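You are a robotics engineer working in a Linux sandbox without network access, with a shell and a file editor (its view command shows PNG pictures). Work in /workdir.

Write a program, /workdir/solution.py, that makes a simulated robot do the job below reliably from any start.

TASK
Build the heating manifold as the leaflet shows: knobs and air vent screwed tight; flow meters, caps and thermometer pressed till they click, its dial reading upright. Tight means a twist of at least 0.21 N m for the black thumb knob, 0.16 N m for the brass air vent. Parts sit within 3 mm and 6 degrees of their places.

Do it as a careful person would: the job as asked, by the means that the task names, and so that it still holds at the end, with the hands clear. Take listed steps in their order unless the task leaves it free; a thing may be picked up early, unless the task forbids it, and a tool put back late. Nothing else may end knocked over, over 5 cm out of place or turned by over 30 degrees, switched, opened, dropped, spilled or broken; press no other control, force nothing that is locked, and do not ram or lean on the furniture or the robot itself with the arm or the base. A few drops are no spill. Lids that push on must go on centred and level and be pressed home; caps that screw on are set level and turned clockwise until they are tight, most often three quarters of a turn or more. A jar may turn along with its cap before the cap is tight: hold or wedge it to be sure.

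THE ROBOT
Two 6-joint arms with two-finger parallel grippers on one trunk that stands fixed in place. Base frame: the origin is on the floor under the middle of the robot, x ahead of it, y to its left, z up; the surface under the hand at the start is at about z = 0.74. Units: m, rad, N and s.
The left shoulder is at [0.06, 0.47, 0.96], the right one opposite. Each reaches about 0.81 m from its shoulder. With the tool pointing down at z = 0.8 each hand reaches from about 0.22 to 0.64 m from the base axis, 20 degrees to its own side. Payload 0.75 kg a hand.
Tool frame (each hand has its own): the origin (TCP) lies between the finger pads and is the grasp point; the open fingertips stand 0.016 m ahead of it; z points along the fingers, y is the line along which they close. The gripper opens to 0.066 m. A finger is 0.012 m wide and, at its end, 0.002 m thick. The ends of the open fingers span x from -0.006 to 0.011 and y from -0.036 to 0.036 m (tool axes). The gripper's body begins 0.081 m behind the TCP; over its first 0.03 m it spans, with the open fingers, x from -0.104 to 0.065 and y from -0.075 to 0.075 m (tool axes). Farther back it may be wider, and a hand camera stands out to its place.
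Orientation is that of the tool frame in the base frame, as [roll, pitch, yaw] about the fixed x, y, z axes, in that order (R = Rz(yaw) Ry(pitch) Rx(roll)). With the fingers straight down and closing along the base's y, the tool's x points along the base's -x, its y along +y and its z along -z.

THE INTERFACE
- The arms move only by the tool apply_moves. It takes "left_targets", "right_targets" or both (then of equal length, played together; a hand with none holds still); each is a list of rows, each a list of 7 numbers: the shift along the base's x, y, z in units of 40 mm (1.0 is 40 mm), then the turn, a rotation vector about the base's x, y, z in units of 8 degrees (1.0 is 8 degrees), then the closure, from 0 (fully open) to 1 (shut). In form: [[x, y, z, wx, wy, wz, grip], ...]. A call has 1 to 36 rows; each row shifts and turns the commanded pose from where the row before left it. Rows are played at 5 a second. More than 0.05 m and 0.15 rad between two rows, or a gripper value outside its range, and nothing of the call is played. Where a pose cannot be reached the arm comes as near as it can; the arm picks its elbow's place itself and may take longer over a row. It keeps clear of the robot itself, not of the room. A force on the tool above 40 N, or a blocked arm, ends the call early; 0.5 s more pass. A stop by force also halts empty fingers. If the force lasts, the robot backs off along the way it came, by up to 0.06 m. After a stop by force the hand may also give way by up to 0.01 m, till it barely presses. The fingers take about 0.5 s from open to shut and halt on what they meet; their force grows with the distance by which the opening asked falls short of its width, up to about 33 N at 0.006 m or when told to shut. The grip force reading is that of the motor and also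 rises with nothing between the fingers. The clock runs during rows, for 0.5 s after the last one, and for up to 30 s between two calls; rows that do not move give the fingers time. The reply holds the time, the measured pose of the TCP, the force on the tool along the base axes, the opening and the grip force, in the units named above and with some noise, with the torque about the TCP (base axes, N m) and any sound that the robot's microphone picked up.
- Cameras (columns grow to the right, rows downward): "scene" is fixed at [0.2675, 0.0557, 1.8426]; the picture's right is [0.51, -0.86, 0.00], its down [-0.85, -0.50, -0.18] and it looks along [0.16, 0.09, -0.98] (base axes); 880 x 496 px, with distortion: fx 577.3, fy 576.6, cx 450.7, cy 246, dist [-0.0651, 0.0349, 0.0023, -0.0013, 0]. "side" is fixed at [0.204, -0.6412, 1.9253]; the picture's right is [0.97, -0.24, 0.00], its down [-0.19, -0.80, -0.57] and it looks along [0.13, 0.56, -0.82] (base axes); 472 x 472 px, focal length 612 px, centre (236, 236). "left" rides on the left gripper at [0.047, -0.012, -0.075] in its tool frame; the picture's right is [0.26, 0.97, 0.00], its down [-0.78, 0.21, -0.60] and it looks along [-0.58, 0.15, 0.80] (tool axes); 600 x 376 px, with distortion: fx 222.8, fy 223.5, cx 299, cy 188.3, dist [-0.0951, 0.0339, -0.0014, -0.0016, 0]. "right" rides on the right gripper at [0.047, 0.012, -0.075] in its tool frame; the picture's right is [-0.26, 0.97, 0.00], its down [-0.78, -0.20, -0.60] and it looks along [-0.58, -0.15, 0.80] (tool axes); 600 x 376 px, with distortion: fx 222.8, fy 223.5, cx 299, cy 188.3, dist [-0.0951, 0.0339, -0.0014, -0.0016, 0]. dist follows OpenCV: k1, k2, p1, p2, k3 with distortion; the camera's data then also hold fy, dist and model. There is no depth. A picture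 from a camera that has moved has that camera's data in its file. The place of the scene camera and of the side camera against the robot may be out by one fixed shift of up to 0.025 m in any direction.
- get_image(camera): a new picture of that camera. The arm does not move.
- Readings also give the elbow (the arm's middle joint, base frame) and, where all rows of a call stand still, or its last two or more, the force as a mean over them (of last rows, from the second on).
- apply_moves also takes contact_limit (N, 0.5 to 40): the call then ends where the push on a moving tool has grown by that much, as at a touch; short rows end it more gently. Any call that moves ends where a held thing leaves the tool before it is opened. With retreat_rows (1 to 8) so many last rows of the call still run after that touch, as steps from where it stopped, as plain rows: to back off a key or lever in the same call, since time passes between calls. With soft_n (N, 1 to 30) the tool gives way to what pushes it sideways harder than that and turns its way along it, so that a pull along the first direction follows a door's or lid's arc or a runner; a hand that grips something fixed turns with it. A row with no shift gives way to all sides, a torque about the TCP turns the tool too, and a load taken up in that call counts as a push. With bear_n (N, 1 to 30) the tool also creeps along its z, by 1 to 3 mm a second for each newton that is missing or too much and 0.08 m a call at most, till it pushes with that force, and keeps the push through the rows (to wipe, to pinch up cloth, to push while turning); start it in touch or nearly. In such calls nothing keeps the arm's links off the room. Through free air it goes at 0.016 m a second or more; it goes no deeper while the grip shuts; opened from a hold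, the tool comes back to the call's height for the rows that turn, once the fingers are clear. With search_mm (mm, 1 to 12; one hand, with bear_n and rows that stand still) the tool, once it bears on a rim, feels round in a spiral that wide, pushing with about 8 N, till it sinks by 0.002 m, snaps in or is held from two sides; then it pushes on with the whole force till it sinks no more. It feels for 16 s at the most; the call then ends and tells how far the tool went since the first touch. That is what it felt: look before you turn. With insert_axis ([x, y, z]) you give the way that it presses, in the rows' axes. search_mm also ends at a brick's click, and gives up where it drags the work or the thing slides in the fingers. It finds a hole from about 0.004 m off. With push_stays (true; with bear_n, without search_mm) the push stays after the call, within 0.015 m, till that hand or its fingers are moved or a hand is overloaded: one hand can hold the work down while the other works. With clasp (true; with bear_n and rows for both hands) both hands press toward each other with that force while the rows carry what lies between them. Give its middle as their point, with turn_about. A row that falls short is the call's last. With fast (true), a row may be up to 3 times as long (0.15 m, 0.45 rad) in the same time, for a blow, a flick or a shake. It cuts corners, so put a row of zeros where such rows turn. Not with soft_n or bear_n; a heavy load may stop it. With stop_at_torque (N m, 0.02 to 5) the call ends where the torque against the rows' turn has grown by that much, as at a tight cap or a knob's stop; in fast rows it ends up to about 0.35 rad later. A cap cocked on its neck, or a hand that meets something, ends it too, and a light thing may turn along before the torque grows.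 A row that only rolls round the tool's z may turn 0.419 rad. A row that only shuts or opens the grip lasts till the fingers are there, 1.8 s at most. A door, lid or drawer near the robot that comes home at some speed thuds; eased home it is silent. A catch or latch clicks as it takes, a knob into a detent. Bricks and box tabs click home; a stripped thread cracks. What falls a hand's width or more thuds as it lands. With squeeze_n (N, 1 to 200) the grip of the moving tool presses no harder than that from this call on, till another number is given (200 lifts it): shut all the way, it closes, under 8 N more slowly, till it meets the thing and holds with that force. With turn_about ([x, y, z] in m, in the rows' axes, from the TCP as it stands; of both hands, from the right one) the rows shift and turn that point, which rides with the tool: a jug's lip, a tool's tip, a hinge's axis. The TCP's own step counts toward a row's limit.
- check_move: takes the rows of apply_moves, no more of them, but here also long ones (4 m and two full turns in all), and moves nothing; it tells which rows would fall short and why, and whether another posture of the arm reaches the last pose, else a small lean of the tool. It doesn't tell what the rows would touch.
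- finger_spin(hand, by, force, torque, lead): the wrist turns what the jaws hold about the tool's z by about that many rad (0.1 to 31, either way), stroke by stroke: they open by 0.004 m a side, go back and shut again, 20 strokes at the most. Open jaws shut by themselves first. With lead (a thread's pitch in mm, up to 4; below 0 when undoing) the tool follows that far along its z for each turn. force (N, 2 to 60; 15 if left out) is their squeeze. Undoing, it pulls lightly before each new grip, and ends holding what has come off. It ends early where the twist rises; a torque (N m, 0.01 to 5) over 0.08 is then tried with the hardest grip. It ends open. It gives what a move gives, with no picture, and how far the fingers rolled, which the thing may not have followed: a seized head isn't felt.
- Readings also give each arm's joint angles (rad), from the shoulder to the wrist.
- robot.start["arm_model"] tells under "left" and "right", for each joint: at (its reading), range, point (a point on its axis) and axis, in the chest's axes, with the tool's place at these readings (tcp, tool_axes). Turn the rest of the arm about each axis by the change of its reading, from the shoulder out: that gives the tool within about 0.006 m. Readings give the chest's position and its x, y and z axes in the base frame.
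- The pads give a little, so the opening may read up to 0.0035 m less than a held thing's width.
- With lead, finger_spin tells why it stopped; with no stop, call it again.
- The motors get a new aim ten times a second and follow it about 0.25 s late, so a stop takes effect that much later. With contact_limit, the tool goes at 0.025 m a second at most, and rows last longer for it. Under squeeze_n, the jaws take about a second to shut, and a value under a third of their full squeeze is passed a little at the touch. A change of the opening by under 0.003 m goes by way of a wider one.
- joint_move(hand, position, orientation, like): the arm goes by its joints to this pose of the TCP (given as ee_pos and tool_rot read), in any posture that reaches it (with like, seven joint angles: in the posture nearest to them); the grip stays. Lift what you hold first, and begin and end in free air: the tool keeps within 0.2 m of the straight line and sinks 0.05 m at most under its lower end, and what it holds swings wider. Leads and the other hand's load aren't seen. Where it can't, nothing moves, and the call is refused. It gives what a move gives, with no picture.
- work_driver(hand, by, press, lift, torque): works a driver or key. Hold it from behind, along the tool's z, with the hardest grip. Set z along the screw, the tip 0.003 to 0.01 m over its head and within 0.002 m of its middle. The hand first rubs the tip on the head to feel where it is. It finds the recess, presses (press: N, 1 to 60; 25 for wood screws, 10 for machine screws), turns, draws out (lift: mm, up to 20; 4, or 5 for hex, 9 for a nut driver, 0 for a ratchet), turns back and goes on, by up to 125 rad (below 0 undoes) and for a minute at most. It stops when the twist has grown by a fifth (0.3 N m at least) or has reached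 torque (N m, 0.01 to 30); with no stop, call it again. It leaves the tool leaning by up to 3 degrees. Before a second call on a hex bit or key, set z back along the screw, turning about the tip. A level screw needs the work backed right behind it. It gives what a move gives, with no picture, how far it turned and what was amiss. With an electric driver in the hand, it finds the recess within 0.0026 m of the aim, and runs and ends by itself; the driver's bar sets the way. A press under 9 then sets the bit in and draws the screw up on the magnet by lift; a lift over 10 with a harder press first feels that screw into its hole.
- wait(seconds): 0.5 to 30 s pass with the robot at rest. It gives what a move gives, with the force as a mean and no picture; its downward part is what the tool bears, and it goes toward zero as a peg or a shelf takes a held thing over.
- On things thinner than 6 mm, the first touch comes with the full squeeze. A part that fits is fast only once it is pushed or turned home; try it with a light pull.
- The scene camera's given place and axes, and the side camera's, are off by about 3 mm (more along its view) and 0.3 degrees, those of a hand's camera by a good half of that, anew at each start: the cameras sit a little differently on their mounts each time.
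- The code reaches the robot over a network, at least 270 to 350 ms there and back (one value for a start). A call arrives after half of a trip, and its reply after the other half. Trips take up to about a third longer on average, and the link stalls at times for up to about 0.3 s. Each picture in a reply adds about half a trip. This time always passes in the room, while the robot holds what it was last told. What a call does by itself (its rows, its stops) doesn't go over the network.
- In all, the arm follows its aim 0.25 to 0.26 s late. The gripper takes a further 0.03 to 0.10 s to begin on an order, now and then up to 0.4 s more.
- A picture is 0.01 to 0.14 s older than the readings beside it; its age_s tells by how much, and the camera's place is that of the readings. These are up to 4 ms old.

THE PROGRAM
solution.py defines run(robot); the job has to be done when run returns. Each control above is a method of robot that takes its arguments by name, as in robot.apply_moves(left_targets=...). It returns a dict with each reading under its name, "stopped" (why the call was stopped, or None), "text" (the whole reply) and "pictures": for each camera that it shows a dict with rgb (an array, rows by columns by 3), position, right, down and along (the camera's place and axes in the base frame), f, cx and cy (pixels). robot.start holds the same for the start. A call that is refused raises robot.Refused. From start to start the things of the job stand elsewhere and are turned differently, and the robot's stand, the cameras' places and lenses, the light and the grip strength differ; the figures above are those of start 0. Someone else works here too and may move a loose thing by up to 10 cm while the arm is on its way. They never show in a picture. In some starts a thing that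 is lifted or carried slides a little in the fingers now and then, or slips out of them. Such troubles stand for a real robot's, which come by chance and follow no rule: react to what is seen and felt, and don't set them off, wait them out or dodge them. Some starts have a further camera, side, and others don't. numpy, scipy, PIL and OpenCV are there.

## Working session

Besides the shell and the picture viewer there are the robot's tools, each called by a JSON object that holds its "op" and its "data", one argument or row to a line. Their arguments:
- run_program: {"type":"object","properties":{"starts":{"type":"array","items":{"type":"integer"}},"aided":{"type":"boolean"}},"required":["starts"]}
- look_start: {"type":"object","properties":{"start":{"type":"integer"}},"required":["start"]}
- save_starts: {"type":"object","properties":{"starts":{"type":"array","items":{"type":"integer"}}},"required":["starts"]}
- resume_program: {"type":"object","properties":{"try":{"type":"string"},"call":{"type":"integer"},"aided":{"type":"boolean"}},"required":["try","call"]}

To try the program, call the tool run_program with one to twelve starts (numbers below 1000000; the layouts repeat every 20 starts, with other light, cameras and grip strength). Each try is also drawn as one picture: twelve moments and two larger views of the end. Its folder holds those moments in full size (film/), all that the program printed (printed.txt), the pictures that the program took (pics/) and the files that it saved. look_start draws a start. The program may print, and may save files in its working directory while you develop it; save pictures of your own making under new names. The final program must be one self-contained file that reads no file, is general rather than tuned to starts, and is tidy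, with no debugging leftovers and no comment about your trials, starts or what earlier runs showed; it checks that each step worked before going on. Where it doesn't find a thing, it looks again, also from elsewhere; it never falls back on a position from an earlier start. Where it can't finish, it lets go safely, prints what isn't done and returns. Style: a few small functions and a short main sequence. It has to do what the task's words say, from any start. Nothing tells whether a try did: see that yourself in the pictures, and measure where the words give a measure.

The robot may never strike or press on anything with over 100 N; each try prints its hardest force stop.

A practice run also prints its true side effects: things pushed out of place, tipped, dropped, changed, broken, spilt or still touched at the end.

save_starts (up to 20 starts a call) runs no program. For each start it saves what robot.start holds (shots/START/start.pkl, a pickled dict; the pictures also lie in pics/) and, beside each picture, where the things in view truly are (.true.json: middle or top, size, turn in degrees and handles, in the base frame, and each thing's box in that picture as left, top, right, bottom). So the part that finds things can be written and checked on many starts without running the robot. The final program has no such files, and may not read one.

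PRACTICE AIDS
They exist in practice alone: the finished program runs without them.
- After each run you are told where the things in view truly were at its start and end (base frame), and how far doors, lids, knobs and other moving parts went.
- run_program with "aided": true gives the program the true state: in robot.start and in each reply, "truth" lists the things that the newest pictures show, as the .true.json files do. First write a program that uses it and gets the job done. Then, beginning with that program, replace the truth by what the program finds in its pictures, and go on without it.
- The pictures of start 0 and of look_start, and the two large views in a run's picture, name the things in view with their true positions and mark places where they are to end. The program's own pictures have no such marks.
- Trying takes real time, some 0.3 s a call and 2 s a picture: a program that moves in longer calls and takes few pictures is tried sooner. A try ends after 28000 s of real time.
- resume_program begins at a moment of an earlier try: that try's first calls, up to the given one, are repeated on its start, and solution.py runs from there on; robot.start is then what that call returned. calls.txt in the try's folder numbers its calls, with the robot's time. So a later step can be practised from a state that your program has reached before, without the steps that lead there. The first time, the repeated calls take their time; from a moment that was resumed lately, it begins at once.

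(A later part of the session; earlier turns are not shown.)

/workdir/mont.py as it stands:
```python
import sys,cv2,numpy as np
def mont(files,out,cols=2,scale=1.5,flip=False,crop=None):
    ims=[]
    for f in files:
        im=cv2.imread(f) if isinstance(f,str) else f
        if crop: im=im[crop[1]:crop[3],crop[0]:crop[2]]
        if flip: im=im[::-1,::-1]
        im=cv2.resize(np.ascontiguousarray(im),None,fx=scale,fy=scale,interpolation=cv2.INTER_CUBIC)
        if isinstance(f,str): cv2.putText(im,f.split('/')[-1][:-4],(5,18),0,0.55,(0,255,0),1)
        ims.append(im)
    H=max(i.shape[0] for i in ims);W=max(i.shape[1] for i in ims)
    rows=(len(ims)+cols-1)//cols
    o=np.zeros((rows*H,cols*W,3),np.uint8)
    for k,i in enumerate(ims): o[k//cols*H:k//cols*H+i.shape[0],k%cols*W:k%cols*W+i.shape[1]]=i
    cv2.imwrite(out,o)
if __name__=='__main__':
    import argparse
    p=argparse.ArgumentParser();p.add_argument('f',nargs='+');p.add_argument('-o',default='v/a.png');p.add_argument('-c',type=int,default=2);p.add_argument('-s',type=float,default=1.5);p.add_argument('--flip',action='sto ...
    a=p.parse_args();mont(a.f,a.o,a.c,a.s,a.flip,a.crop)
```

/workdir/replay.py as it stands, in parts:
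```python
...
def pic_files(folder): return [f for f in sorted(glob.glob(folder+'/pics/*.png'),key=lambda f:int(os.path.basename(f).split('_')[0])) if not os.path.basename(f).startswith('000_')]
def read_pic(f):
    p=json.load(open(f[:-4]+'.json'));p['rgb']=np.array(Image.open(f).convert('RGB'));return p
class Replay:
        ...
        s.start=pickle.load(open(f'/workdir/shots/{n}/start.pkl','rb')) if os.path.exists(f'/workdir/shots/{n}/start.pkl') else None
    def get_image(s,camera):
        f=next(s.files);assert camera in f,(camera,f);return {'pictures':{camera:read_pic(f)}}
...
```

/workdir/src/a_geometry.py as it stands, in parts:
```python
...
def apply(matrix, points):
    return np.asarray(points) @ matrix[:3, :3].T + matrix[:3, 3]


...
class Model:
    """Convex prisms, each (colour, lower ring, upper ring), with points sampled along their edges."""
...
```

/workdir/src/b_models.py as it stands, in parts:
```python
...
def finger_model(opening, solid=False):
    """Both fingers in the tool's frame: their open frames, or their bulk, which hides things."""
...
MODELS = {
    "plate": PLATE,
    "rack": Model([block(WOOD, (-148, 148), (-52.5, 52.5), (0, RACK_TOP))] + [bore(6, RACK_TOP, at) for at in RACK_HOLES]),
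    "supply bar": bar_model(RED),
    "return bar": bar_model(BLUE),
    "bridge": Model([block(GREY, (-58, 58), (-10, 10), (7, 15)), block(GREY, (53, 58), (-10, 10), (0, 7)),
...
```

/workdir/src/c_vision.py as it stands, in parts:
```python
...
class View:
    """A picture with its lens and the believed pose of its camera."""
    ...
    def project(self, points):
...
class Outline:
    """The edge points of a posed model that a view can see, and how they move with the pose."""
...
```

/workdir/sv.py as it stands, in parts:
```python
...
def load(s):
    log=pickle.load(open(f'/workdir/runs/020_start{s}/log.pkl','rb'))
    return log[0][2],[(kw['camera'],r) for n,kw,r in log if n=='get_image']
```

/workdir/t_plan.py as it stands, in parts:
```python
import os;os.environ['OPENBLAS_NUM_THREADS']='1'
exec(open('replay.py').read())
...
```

```bash
cd /workdir && cp src -r /tmp/src_024 && cat > lg.py <<'EOF'
# python3 lg.py RUN fit-numbers...  -> v/a.png
import os;os.environ['OPENBLAS_NUM_THREADS']='1'
exec(open('/workdir/replay.py').read())
from mont import mont
import sys
class Log:
    def __init__(s,folder):
        s.folder=glob.glob('/workdir/runs/'+folder.replace('_','*start'))[0] if not folder.startswith('runs') else folder;s.__dict__.update(pickle.load(open(s.folder+'/log.pkl','rb')))
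        s.files=dict(zip([c[0] for c in s.calls if c[1]=='get_image'],pic_files(s.folder)))
    def pic(s,no): return read_pic(s.files[no[0]] if no[0] else f'{s.folder}/pics/000_{no[1]}.png')
    def model(s,k): return MODELS[k] if isinstance(k,str) else Model(s.assemblies[k],3)
    def view(s,e):
        occ=[]
        for k,p in e['occ']:
            if isinstance(k,str): occ.append((MODELS[k],p))
            else: occ.append((finger_model(k[1],True),p))
        return View(s.pic(e['no']),e['camera'],occ)
    def render(s,i,crop=True,guess=False):
        e=s.events[i];v=s.view(e);m=s.model(e['kind']);o=Outline(v,m,e['place'],900);px=np.clip(v.project(apply(e['place'],m.corners)),0,v.size)
        c=(px.min(0)+px.max(0))/2;h=max(50,.6*np.ptp(px[:,0]),.96*np.ptp(px[:,1]))
        if not crop or h>220: c,h=v.size/2,v.size[0]/2
        W,H=600,376;sc=W/2/h;M=np.array([[sc,0,W/2-sc*c[0]],[0,sc,H/2-sc*c[1]]]);im=cv2.warpAffine((255*(v.picture['rgb']/255.)**.75).astype(np.uint8),M,(W,H),flags=cv2.INTER_CUBIC)
        for oo,col in [(o,(0,255,0))]+[(Outline(v,m,e['guess'],500),(255,0,255))]*guess:
            for p in (oo.pixels*sc+M[:,2]).round().astype(int):
                if 0<=min(p) and p[0]<W and p[1]<H: im[p[1],p[0]:p[0]+2]=col
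        cv2.putText(im,'#%d n%d %s %.2f'%(i,e['n'],e['kind'],e['score']),(3,14),0,.5,(0,255,255),1);return im[...,::-1].copy()
    def truth(s,n,name):
        for c in s.calls:
            if c[0]==n: return [(t['centre'],t.get('yaw'),t.get('tilt')) for t in c[3].get('truth',[]) if name in t['name']]
if __name__=='__main__':
    ims=[]
    for a in sys.argv[1:]:
        if '_' in a: L=Log(a)
        elif a[0]=='n': ims.append(cv2.resize((255*(L.pic((int(a[1:]),))['rgb']/255.)**.75).astype(np.uint8)[...,::-1],(600,376)))
        else: ims.append(L.render(int(a.strip('fg')),'f' not in a,'g' in a))
    mont(ims,'/workdir/v/a.png',2 if len(ims)<5 else 3,1 if len(ims)<5 else .7)
EOF
for s in 140 149 141; do echo == $s; awk '/pick Move.*supply/{p=1} p{print} /free_hands/{if(p)exit}' runs/024_start$s/log.txt | sed 's/^ *\([0-9]*\) *[0-9]* */\1 /' | cut -c1-150; done
```

```text
== 140
59 pick Move(1.0 supply bar(389.4 123.0 740.0|-0.1 0.1 y-1.7) L tilt18 w21 own)
59 approach L supply bar(389.4 123.0 740.0|-0.1 0.1 y-1.7) (0.7 -0.4 48.7|15.5 -8.9 y150.0) 45
60 travel L (390.0 122.6 843.6|15.4 -9.4 y148.3) ->  [-2.0 -2.5 -5.6|-1.5 0.7 0.3]
61 fit#35 supply bar 0.65/0.81 [1.1 -0.8 0.0|-0.0 -1.2 0.3]
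61 fit#36 supply bar 0.57/0.66 [1.1 -0.9 -0.2|-0.3 -1.2 0.2]
61 fit#37 supply bar 0.53/0.88 [1.3 -1.1 -0.0|-0.4 -1.1 0.1]
64 fit#38 supply bar 0.56/0.73 [-0.4 -0.1 0.5|-0.1 -0.0 -0.1]
64 fit#39 supply bar 0.54/0.60 [-0.2 -0.1 0.2|-0.2 -0.2 -0.1]
64 fit#40 supply bar 0.46/0.70 [-0.6 -0.2 0.8|-0.4 -0.0 -0.2]
69 settle L (389.6 121.8 789.2|16.6 -9.5 y148.3) -> True [0.4 0.3 -0.1|-0.3 -0.8 -0.5]
69 -> (390.0 122.0 740.5|-1.3 0.2 y-1.5)
70 shut L supply bar 21 ->  w21.2 F[ 2 -3  6]
72 fit#41 supply bar 0.49/0.69 [1.1 1.0 -0.1|-0.4 -1.7 -0.3]
72 fit#42 supply bar 0.49/0.68 [1.1 1.0 -0.2|-0.3 -1.6 -0.2]
72 drop_off L True -> (572.0 110.7 764.0|0.0 0.0 y0.3),(0.0 0.0 0.0|0.0 0.0 y0.0)
72 mount L supply bar@(37, 0, 24) (0.0 0.0 0.0|0.0 0.0 y0.0)
72 insert L supply bar@(37, 0, 24) (0.0 0.0 0.0|0.0 0.0 y0.0)
73 travel L (573.0 110.4 865.0|12.9 -7.6 y150.7) ->  [-0.3 4.6 9.4|0.1 -0.9 -0.3]
73 offer L supply bar@(37, 0, 24) (0.0 0.0 0.0|0.0 0.0 y0.0)
74 !! apply_moves stopped in row 4 (left hand): the force on the tool passed its limit at 40 N (the readings are from after the stop); the commanded p
74 TROUBLE in lower : stopped in row 4 (left hand): the force on the tool passed its limit at 40 N (the readings are from after the stop); the command
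74 free_hands 
== 149
78 pick Move(0.3 supply bar(364.4 107.1 740.0|0.0 0.0 y-0.8) L tilt18 w21 own)
78 approach L supply bar(364.4 107.1 740.0|0.0 0.0 y-0.8) (0.4 -0.7 48.7|8.9 -15.5 y120.0) 45
79 !! apply_moves None | right hand out of reach, approached as far as the arm can: row 10 (row 10: joint 5 at its end (1 is at the shoulder); short b
80 travel R (9.3 -226.6 1008.0|-0.0 0.0 y-79.0) ->  [-291.1 -94.7 1.9|-22.6 -39.9 -95.4]
81 travel L (364.9 106.4 843.7|8.6 -15.7 y119.2) ->  [4.1 -2.6 8.0|-0.3 -0.6 0.4]
82 fit#42 supply bar 0.57/0.55 [0.9 0.2 0.2|-0.6 -0.4 -0.3]
82 fit#43 supply bar 0.55/0.46 [1.0 0.2 -0.2|-0.6 -0.3 -0.3]
82 fit#44 supply bar 0.54/0.64 [0.7 0.2 0.7|-0.5 -0.5 -0.2]
85 fit#45 supply bar 0.50/0.51 [-0.2 -0.0 0.1|-0.1 -0.6 -0.0]
85 fit#46 supply bar 0.50/0.43 [-0.1 -0.0 0.1|-0.1 -0.7 -0.1]
85 fit#47 supply bar 0.50/0.59 [-0.1 0.1 0.2|0.0 -0.8 0.0]
89 settle L (364.8 107.1 789.0|9.5 -16.4 y118.7) -> True [0.4 0.7 1.1|0.3 -0.6 -0.3]
89 -> (365.2 107.2 740.3|-1.0 0.7 y-1.1)
90 shut L supply bar 21 ->  w21.1 F[0 0 6]
92 fit#48 supply bar 0.45/0.46 [-0.2 0.0 -0.1|-0.4 -0.7 0.1]
92 fit#49 supply bar 0.44/0.46 [-0.2 0.0 -0.1|-0.4 -0.8 0.0]
92 drop_off L True -> (522.7 111.0 764.0|0.0 0.0 y-0.1),(0.0 0.0 0.0|0.0 0.0 y0.0)
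92 mount L supply bar@(37, 0, 24) (0.0 0.0 0.0|0.0 0.0 y0.0)
92 insert L supply bar@(37, 0, 24) (0.0 0.0 0.0|0.0 0.0 y0.0)
93 travel L (524.6 108.3 864.8|7.9 -15.8 y120.0) ->  [-2.4 2.2 10.3|-0.1 -0.5 0.0]
93 offer L supply bar@(37, 0, 24) (0.0 0.0 0.0|0.0 0.0 y0.0)
94 lower L (522.7 111.0 764.0|0.0 0.0 y-0.1) 34 -> 32.76 [-2.2 1.0 32.8|0.6 1.1 0.0]w21.1 F[ 1 -1 -2]
95 fit#50 supply bar 0.45/0.46 [0.1 -0.0 -0.2|0.0 -0.1 -0.0]
95 fit#51 supply bar 0.45/0.46 [0.1 -0.0 -0.2|0.0 -0.1 -0.0]
95 fit#52 assembly 0.38/0.18 [1.0 0.5 -1.1|-0.2 -0.1 -0.1]
96 lower L (523.7 111.5 763.0|-0.1 0.2 y-0.2) 25 -> 25.45 [0.1 -0.3 25.5|0.5 0.5 0.0]w21.1 F[ 0  0 -2]
97 fit#53 supply bar 0.46/0.46 [0.0 -0.0 -0.0|0.0 0.0 0.0]
97 fit#54 supply bar 0.46/0.46 [0.0 -0.0 -0.0|0.0 0.0 0.0]
97 fit#55 assembly 0.42/0.15 [1.0 0.5 -0.7|-0.2 -0.3 -0.2]
97 -> (523.6 111.5 763.5|-0.3 0.2 y-0.2)
102 !! apply_moves stopped in row 2 (left hand): the force on the tool passed its limit at 40 N (the readings are from after the stop); the commanded 
102 TROUBLE in settle : stopped in row 2 (left hand): the force on the tool passed its limit at 40 N (the readings are from after the stop); the comma
102 free_hands 
== 141
62 pick Move(2.5 supply bar(370.4 25.2 740.0|-0.1 0.0 y-177.2) L tilt10 w21 own)
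62 approach L supply bar(370.4 25.2 740.0|-0.1 0.0 y-177.2) (-4.8 0.0 47.3|10.0 -0.0 y-0.0) 45
63 travel L (375.2 25.4 842.3|-9.9 -0.5 y-177.2) ->  [1.9 0.5 -0.1|-2.0 -0.2 0.4]
64 fit#35 supply bar 0.68/0.88 [2.0 -1.1 1.1|0.4 -0.8 -0.1]
64 fit#36 supply bar 0.51/0.85 [1.9 -0.9 0.9|0.7 -0.8 -0.0]
64 fit#37 supply bar 0.55/0.86 [2.0 -1.1 1.3|0.3 -0.7 -0.1]
67 fit#38 supply bar 0.65/0.79 [-0.6 -0.1 0.4|-0.3 -0.4 -0.1]
67 fit#39 supply bar 0.58/0.66 [-0.7 0.1 0.3|0.1 -0.3 -0.0]
67 fit#40 supply bar 0.53/0.79 [-0.6 -0.1 0.3|-0.2 -0.4 -0.1]
68 settle L (375.6 24.1 788.8|-8.8 -0.3 y-177.5) -> True [0.4 0.2 -0.4|0.2 -0.3 -0.2]
68 -> (371.7 24.0 741.4|-1.2 -0.1 y-177.5)
69 shut L supply bar 21 ->  w21.2 F[ 2 -4  4]
71 fit#41 supply bar 0.61/0.65 [0.0 -0.5 -0.1|-0.4 0.0 0.1]
71 fit#42 supply bar 0.62/0.66 [0.0 -0.5 -0.1|-0.4 0.1 0.1]
71 drop_off L True -> (519.7 64.8 764.0|0.0 0.0 y-0.0),(0.0 0.0 0.0|0.0 0.0 y0.0)
71 mount L supply bar@(37, 0, 24) (0.0 0.0 0.0|0.0 0.0 y0.0)
71 insert L supply bar@(37, 0, 24) (0.0 0.0 0.0|0.0 0.0 y0.0)
72 !! apply_moves stopped in row 3 (left hand): the force on the tool passed its limit at 40 N (the readings are from after the stop); the commanded p
72 TROUBLE in travel : stopped in row 3 (left hand): the force on the tool passed its limit at 40 N (the readings are from after the stop); the comman
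72 free_hands 
```

```bash
cd /workdir && ls && wc -l src/*.py && cat src/a_geometry.py src/d_arm.py
```

```text
ba.py
core.py
dev.py
dev2.py
devwrap.py
exp.py
exp_011.py
exp_012.py
exp_016.py
exp_018.py
exp_019.py
exp_020.py
explib.py
explib2.py
fiterr.py
gauge.py
jl.py
kin.py
lg.py
mk.sh
mont.py
pics
plot.py
pm.py
replay.py
runs
shots
solution.py
spy.py
src
start0
sub.py
sv.py
t_dbg.py
t_find.py
t_plan.py
t_show.py
tp.sh
v
  194 src/a_geometry.py
   79 src/b_models.py
  197 src/c_vision.py
  231 src/d_arm.py
  199 src/e_world.py
  253 src/f_plan.py
  317 src/g_skills.py
   79 src/h_main.py
 1549 total
"""Builds the heating manifold: bars, bridges, knobs, vent, flow meters, inserts, caps, thermometer.

Every part has a small solid model. The scene camera finds the parts roughly; the hand cameras
fit the models' edges to place them exactly, and calibrate the arms against the base plate.
Poses are 4 x 4 matrices in metres; the models' measures are in millimetres.
"""
import collections
import contextlib
import functools
import itertools

import cv2
import numpy as np
from scipy.spatial.transform import Rotation

MM = 0.001
DEG = np.pi / 180
BENCH = 0.74
ON_THE_LEVEL = np.array([1, 1, 0, 0, 0, 1])


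class Trouble(Exception):
    """A step did not work out."""


# ---------------------------------------------------------------- poses

def pose(position=(0, 0, 0), turn=(0, 0, 0)):
    """Pose from a position and a rotation vector."""
    matrix = np.eye(4)
    matrix[:3, :3] = cv2.Rodrigues(np.array(turn, float))[0]
    matrix[:3, 3] = position
    return matrix


def inverse(matrix):
    result = np.eye(4)
    result[:3, :3] = matrix[:3, :3].T
    result[:3, 3] = -matrix[:3, 3] @ matrix[:3, :3]
    return result


def apply(matrix, points):
    return np.asarray(points) @ matrix[:3, :3].T + matrix[:3, 3]


def apply_each(matrices, points):
    return points @ matrices[:, :3, :3].transpose(0, 2, 1) + matrices[:, None, :3, 3]


def nudged(matrix, step):
    """The pose shifted by step[:3] and turned about its own origin by step[3:], in the outer axes."""
    result = pose(matrix[:3, 3] + step[:3], step[3:])
    result[:3, :3] = result[:3, :3] @ matrix[:3, :3]
    return result


def raised(matrix, height):
    return nudged(matrix, (0, 0, height, 0, 0, 0))


def difference(goal, start):
    """The step that nudges start into goal."""
    turn = Rotation.from_matrix(goal[:3, :3] @ start[:3, :3].T).as_rotvec()
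    return np.r_[goal[:3, 3] - start[:3, 3], turn]


def lever(offset):
    """Maps a step of a pose to the step of a pose that rides with it at this offset."""
    result = np.eye(6)
    result[:3, 3:] = np.cross(np.eye(3), offset).T
    return result


def unit(vectors):
    return vectors / (np.linalg.norm(vectors, axis=-1, keepdims=True) + 1e-12)


def yaw_of(matrix):
    return np.arctan2(matrix[1, 0], matrix[0, 0])


def spread(xy, z, lean, yaw):
    """Covariance of a step, from standard deviations in millimetres and degrees."""
    return np.diag(np.square([xy * MM, xy * MM, z * MM, lean * DEG, lean * DEG, yaw * DEG]))


def wobble(place, pivot, xy, z, lean, spin):
    """Like spread, but the turns are about the pose's own axes, through a pivot given in its frame."""
    carry = np.eye(6)
    carry[3:, 3:] = place[:3, :3]
    carry = lever(-place[:3, :3] @ pivot) @ carry
    return carry @ spread(xy, z, lean, spin) @ carry.T


def ramp(values, low, high):
    return np.clip((values - low) / (high - low), 0, 1)


# ---------------------------------------------------------------- solid models

BLUE, RED, BRASS, GREY, WHITE, DARK, WOOD, NOTHING = range(8)


def block(colour, x, y, z):
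    (x0, x1), (y0, y1), (z0, z1) = sorted(x), sorted(y), sorted(z)
    ring = [(x0, y0), (x1, y0), (x1, y1), (x0, y1)]
    return colour, np.c_[ring, [z0] * 4], np.c_[ring, [z1] * 4]


def wedge(colour, lower, upper):
    """A solid between two level rectangles, each (x range, y range, z)."""
    return (colour, *(block(colour, x, y, (z, z))[1] for x, y, z in (lower, upper)))


def drum(colour, radius, z, at=(0, 0), sides=20, top_radius=None):
    angles = np.arange(sides) * 2 * np.pi / sides
    ring = np.c_[np.cos(angles), np.sin(angles)]
    return (colour, np.c_[at + ring * radius, [z[0]] * sides],
            np.c_[at + ring * (top_radius or radius), [z[1]] * sides])


def bore(radius, z, at=(0, 0)):
    """The dark mouth of a hole."""
    return drum(DARK, radius, (z, z + 0.1), at, 20 if radius > 4 else 12)


def moved(solid, position=(0, 0, 0), turn=(0, 0, 0)):
    colour, lower, upper = solid
    return colour, apply(pose(position, turn), lower), apply(pose(position, turn), upper)


def fill(canvas, pixels, value):
    cv2.fillConvexPoly(canvas, cv2.convexHull((pixels * 16).astype(np.int32)), value, shift=4)


class Model:
    """Convex prisms, each (colour, lower ring, upper ring), with points sampled along their edges."""

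    def __init__(self, solids, spacing=2.0):
        self.solids = solids
        planes, samples, self.first_plane = [], [], []
        for index, (colour, lower, upper) in enumerate(solids):
            sides = unit(np.cross(np.roll(lower, -1, 0) - lower, upper - lower))
            bottom = -unit(np.cross(lower, np.roll(lower, -1, 0)).sum(0))
            top = unit(np.cross(upper, np.roll(upper, -1, 0)).sum(0))
            self.first_plane.append(len(planes))
            planes += [np.r_[n, -n @ p * MM] for n, p in zip([*sides, bottom, top], [*lower, lower[0], upper[0]])]
            for i in range(len(lower)):
                for a, b, faces, sharp in ((lower[i - 1], lower[i], (bottom, sides[i - 1]), True),
                                           (upper[i - 1], upper[i], (top, sides[i - 1]), True),
                                           (lower[i], upper[i], (sides[i - 1], sides[i]), len(lower) < 8)):
                    count = int(np.linalg.norm(b - a) / spacing + 0.877) or 1
                    samples += [np.r_[(a + (b - a) * (k + 0.5) / count) * MM, (b - a) / count * MM, *faces,
                                      sharp, colour, index] for k in range(count)]
        self.planes = np.array(planes, np.float32)
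        samples = np.array(samples)
        colours = np.array([solid[0] for solid in solids])
        touching = (self.depths(samples[:, :3]) < 0.05 * MM) & (samples[:, 14:] != np.arange(len(solids)))
        samples = samples[~(touching & (samples[:, 13:14] == colours)).any(1)]
        self.points, self.spans, self.face_a, self.face_b = (samples[:, i:i + 3] for i in (0, 3, 6, 9))
        self.sharp, self.colour = samples[:, 12] > 0, samples[:, 13].astype(int)
        self.corners = np.vstack([ring for solid in solids for ring in solid[1:]]) * MM
        self.middle = (self.corners.min(0) + self.corners.max(0)) / 2
        self.core = np.vstack([0.6 * ring + 0.2 * (solid[1] + solid[2]).mean(0) for solid in solids for ring in solid[1:]]) * MM

    def posed(self, place):
        """Each solid's colour and corners at this pose, the highest last."""
        solids = [(colour, apply(place, np.vstack(rings) * MM)) for colour, *rings in self.solids]
        return sorted(solids, key=lambda solid: solid[1][:, 2].max())

    def paint(self, shape, project, place, below=np.inf):
        """A picture of the colours of the solids that begin below this height."""
        canvas = np.full(shape, NOTHING, np.uint8)
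        for colour, corners in self.posed(place):
            if corners[:, 2].min() < below:
                fill(canvas, project(corners), colour)
        return canvas

    def heights(self, points):
        return np.asarray(points, np.float32) @ self.planes[:, :3].T + self.planes[:, 3]

    def depths(self, points):
        """About how far each point lies outside each solid."""
        return np.maximum.reduceat(self.heights(points), self.first_plane, axis=1)

    def hides(self, points, eye, margin=-0.3 * MM):
        """Which points cannot be seen from the eye."""
        start, end = self.heights(points) - margin, self.heights(eye) - margin
        with np.errstate(divide="ignore", invalid="ignore"):
            crossing = start / (start - end)
        enter = np.maximum.reduceat(np.where(start > 0, np.where(end > 0, 2, crossing), 0), self.first_plane, axis=1)
        leave = np.minimum.reduceat(np.where((start <= 0) & (end > 0), crossing, 1), self.first_plane, axis=1)
        return (enter < leave).any(1)


# ---------------------------------------------------------------- arms

UPPER_ARM, FOREARM, WRIST_TO_TOOL, ELBOW_CRANK = 0.30586, 0.3, 0.19974, 0.196
FULL_OPENING = 66


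def about(axis, angles):
    """Rotation matrices about the x (0), y (1) or z (2) axis."""
    matrix = np.zeros(np.shape(angles) + (3, 3))
    i, j = (axis + 1) % 3, (axis + 2) % 3
    matrix[..., axis, axis] = 1
    matrix[..., i, i] = matrix[..., j, j] = np.cos(angles)
    matrix[..., j, i], matrix[..., i, j] = np.sin(angles), -np.sin(angles)
    return matrix


def camera_of(picture):
    axes = np.column_stack([picture["right"], picture["down"], picture["along"]])
    return pose(picture["position"], Rotation.from_matrix(axes).as_rotvec())


class Linkage:
    """An arm's kinematics, with the errors of its joint readings as far as they have been learned."""

    def __init__(self, start, name):
        geometry = start["arm_model"][name]
        self.side = np.sign(geometry["axis"][0][2])
        self.shoulder = np.add(start["chest position"], geometry["point"][1])
        self.errors, self.payload = np.zeros(15), 0.0
        self.doubt = np.diag(np.square([1 * DEG] * 3 + [2 * DEG] * 3 + [0.25 * DEG] * 6 + [0.015, 0.015, 0.001]))

    def chain(self, joints):
        """Tool poses, joint axes and points on these axes."""
        waist, shoulder, elbow, twist, pitch, roll = np.moveaxis(joints, -1, 0)
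        base = about(2, self.side * waist)
        forearm = base @ about(1, shoulder + elbow)
        wrist = forearm @ about(2, self.side * twist)
        tool = np.zeros(waist.shape + (4, 4))
        tool[..., :3, :3] = wrist @ about(1, pitch) @ about(2, self.side * roll)
        middle = self.shoulder + UPPER_ARM * (base @ about(1, shoulder + ELBOW_CRANK))[..., 2]
        end = middle + FOREARM * forearm[..., 2]
        tool[..., :3, 3], tool[..., 3, 3] = end + WRIST_TO_TOOL * tool[..., :3, 2], 1
        axes = [self.side * base[..., 2], base[..., 1], base[..., 1], self.side * forearm[..., 2], wrist[..., 1],
                self.side * tool[..., :3, 2]]
        return tool, np.stack(axes, -2), np.stack(np.broadcast_arrays(self.shoulder, self.shoulder, middle, end, end, end), -2)

    def unchain(self, tools):
        """Joint angles for tool poses; the elbow is straight where the pose is too far."""
        x, y, z = np.moveaxis(tools[..., :3, 3] - WRIST_TO_TOOL * tools[..., :3, 2] - self.shoulder, -1, 0)
        cosine = (x * x + y * y + z * z - UPPER_ARM ** 2 - FOREARM ** 2) / (2 * UPPER_ARM * FOREARM)
        heading, bend = np.arctan2(y, x), np.arccos(np.clip(cosine, -1, 1))
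        upper = np.arctan2(np.hypot(x, y), z) - np.arctan2(FOREARM * np.sin(bend), UPPER_ARM + FOREARM * np.cos(bend))
        hand = about(1, -upper - bend) @ about(2, -heading) @ tools[..., :3, :3]
        return np.stack([self.side * heading, upper - ELBOW_CRANK, bend + ELBOW_CRANK,
                         self.side * np.arctan2(hand[..., 1, 2], hand[..., 0, 2]), np.arccos(np.clip(hand[..., 2, 2], -1, 1)),
                         self.side * np.arctan2(hand[..., 2, 1], -hand[..., 2, 0])], -1)

    def loads(self, joints):
        """Rough torques of the arm's own weight on its joints."""
        tool, axes, points = self.chain(joints)
        hand = (tool[..., :3, 3] - 0.11 * tool[..., :3, 2] - 0.012 * tool[..., :3, 0])[..., None, :]
        moment = 9 * (hand - points) + 8 * (points[..., 3:4, :] - points)
        moment += self.payload * (tool[..., None, :3, 3] - points)
        moment[..., :2, :] += 8 * (points[..., 2:3, :] - self.shoulder)
        return np.cross(axes, moment)[..., 2] * -1

    def influence(self, joints):
        """How the joints' true angles depend on the first twelve errors: offsets, sag and play."""
        loads = self.loads(joints)[..., None, :]
        every = np.broadcast_to(np.eye(6), loads.shape[:-2] + (6, 6))
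        return np.concatenate([every, (every * loads)[..., 1:5], (every * np.tanh(loads / 0.05))[..., 3:5]], -1)

    def tool_at(self, joints):
        tools = self.chain(joints + self.influence(joints) @ self.errors[:12])[0]
        tools[..., :3, 3] += self.errors[12:]
        return tools

    def joints_for(self, tools):
        tools = np.array(tools)
        tools[..., :3, 3] -= self.errors[12:]
        joints = self.unchain(tools)
        return joints - self.influence(joints - self.errors[:6]) @ self.errors[:12]

    def sensitivity(self, joints, point):
        """The step of a point that rides with the tool, per unit of each error."""
        _, axes, points = self.chain(joints)
        return np.c_[np.r_[np.cross(axes, point - self.errors[12:] - points).T, axes.T] @ self.influence(joints), np.eye(6, 3)]

    def play(self, joints, point):
        """Covariance of such a point's step from what no calibration removes."""
        slopes = self.sensitivity(joints, point)[:, :6] * [0.08, 0.1, 0.1, 0.15, 0.2, 0.15] * DEG
        return slopes @ slopes.T + spread(0.2, 0.2, 0.05, 0.05)

    def vagueness(self, joints, point):
        """Covariance of the step by which a fixed thing at this point may seem to be off."""
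        slopes = self.sensitivity(joints, point)
        return slopes @ self.doubt @ slopes.T + self.play(joints, point)

    def learn(self, joints, truth, fit):
        """Kalman update from a fit of something whose pose is known."""
        slopes = -self.sensitivity(joints, truth[:3, 3])
        weight = fit.information @ np.linalg.inv(np.eye(6) + self.play(joints, truth[:3, 3]) @ fit.information)
        self.doubt = np.linalg.inv(np.linalg.inv(self.doubt) + slopes.T @ weight @ slopes)
        self.errors = self.errors + self.doubt @ slopes.T @ weight @ difference(fit.place, truth)


def eased(count):
    """Shares of the way after each of so many rows, starting and ending gently."""
    share = np.arange(1, count + 1) / count
    return 0.35 * share + 0.65 * share * share * (3 - 2 * share)


def straight(start, goal, pace=0.025):
    """Tool poses, one a row, on the straight way to the goal."""
    step = difference(goal, start)
    count = int(max(np.linalg.norm(step[:3]) / pace, np.linalg.norm(step[3:]) / (3.5 * pace))) + 1
    return np.array([nudged(start, step * share) for share in eased(count)])


def swing(start, goal):
    """Joint angles, one set a row, on the straight way through joint space."""
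    count = int(np.max(np.abs(goal - start) / [0.055, 0.055, 0.07, 0.11, 0.11, 0.11])) + 1
    return start + np.outer(eased(count), goal - start)


class Arm(Linkage):
    """Moves one arm and looks through its camera."""

    def __init__(self, robot, name):
        super().__init__(robot.start, name)
        self.robot, self.name = robot, name
        self.slack, self.gap, self.clicked = 0.0, FULL_OPENING, False
        self.move = self.held = None
        self.note(robot.start)
        picture = robot.start["pictures"][name]
        self.lens = self.mount = inverse(self.chain(self.joints)[0]) @ camera_of(picture)
        self.lens_doubt = spread(1.7, 1.7, 0.15, 0.15)
        self.find_fingers(picture)

    def note(self, reply):
        self.clicked |= "snap" in reply.get("text", "")
        turn = Rotation.from_euler("xyz", reply[self.name + "_tool_rot"]).as_rotvec()
        self.joints = self.unchain(pose(reply[self.name + "_ee_pos"], turn))
        self.opening = reply[self.name + "_gripper_width"] / MM
        return reply

    @property
    def tool(self):
        return self.tool_at(self.joints)

    def find_fingers(self, picture):
        """Learns how the camera sits on the gripper from a picture of the open fingers."""
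        fit = Fit(View(picture, self.lens), finger_model(FULL_OPENING), np.eye(4), self.lens_doubt)
        if fit.score > 0.25:
            self.lens = inverse(fit.place) @ self.lens
            self.lens_doubt = np.linalg.inv(np.linalg.inv(self.lens_doubt) + 0.1 * fit.information)

    def look(self):
        picture = self.robot.get_image(camera=self.name)["pictures"][self.name]
        self.joints = self.unchain(camera_of(picture) @ inverse(self.mount))
        return self.view(picture, self.joints)

    def view(self, picture, joints):
        """A picture, seen from where the camera is now believed to have been."""
        tool = self.tool_at(joints)
        return View(picture, tool @ self.lens, [(finger_model(round(self.opening), True), tool)])

    def play_rows(self, steps, **options):
        """Plays the steps; tells whether a limit on the torque ended them. Any other stop is trouble."""
        closure = float(np.clip(1 - self.gap / FULL_OPENING, 0, 1))
        rows = [[*map(float, step[:3] / 0.04), *map(float, step[3:] / (8 * DEG)), closure] for step in steps]
        for first in range(0, len(rows), 36):
            stop = self.note(self.robot.apply_moves(**{self.name + "_targets": rows[first:first + 36]}, **options))["stopped"]
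            if stop and "torque grew" not in stop:
                raise Trouble(stop)
            if stop:
                return True
        return False

    def follow(self, path, still=1, **options):
        """Runs through joint angles, one set a row, leading the shoulder by what its friction holds back."""
        aims = np.array([self.joints, *path])
        for aim, turn, load in zip(aims, np.diff(aims[:, 1], prepend=aims[0, 1]), np.abs(self.loads(aims)[:, 1])):
            band = 0.001 + 0.0015 * load
            self.slack = np.clip(self.slack + 3 * turn, -band, band)
            aim[1] += self.slack
        tools = self.chain(aims)[0]
        steps = []
        for start, end in zip(tools, tools[1:]):
            step = difference(end, start)
            count = int(max(np.linalg.norm(step[:3]) / 0.049, np.linalg.norm(step[3:]) / 0.148)) + 1
            steps += [step / count] * count
        return self.play_rows(steps + [np.zeros(6)] * still, **options)

    def slide(self, goal, pace=0.025, **options):
        """Moves the tool straight to the goal."""
        return self.follow(self.joints_for(straight(self.tool, goal, pace)), **options)

    def miss(self, goal, point):
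        """The step that a point, given in the tool's frame, still lacks."""
        return lever(goal[:3, :3] @ point) @ difference(goal, self.tool)

    def creep(self, goal, point, pace=0.01, **options):
        """Brings the point to its place, never upwards. The wrist, which has least friction, makes up small misses."""
        tool, miss = self.tool, self.miss(goal, point)
        reach = tool[:3, :3] @ (point + (0, 0, WRIST_TO_TOOL))
        sweep = lever(reach)[:3, 3:]
        turn = np.r_[np.linalg.solve(sweep[:2, :2], miss[:2] - sweep[:2, 2] * miss[5]), miss[5]]
        if np.linalg.norm(turn - miss[3:]) > 1.3 * DEG:
            return self.slide(raised(goal, -max(miss[2], 0)), pace, **options)
        step = lever(tool[:3, 2] * WRIST_TO_TOOL) @ np.r_[0, 0, min(miss[2] - sweep[2] @ turn, 0), turn]
        return self.slide(nudged(tool, step), pace, **options)

    def settle(self, goal, point, across=0.6, upward=2.5, tries=6):
        """Creeps to the goal until the point lies within so many millimetres of its place."""
        for attempt in range(tries + 1):
            miss = self.miss(goal, point)
            if np.hypot(*miss[:2]) < across * MM and abs(miss[2]) < upward * MM and np.linalg.norm(miss[3:]) < 1.6 * DEG:
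                return True
            if miss[2] > upward * MM and attempt < tries - 1:
                self.slide(raised(goal, 0.035), still=2)
                self.slide(raised(goal, 0.012), 0.015)
            if attempt < tries:
                self.creep(goal, point)
        return False

    def set_fingers(self, gap, **options):
        self.gap = gap
        self.play_rows([np.zeros(6)], **options)
```

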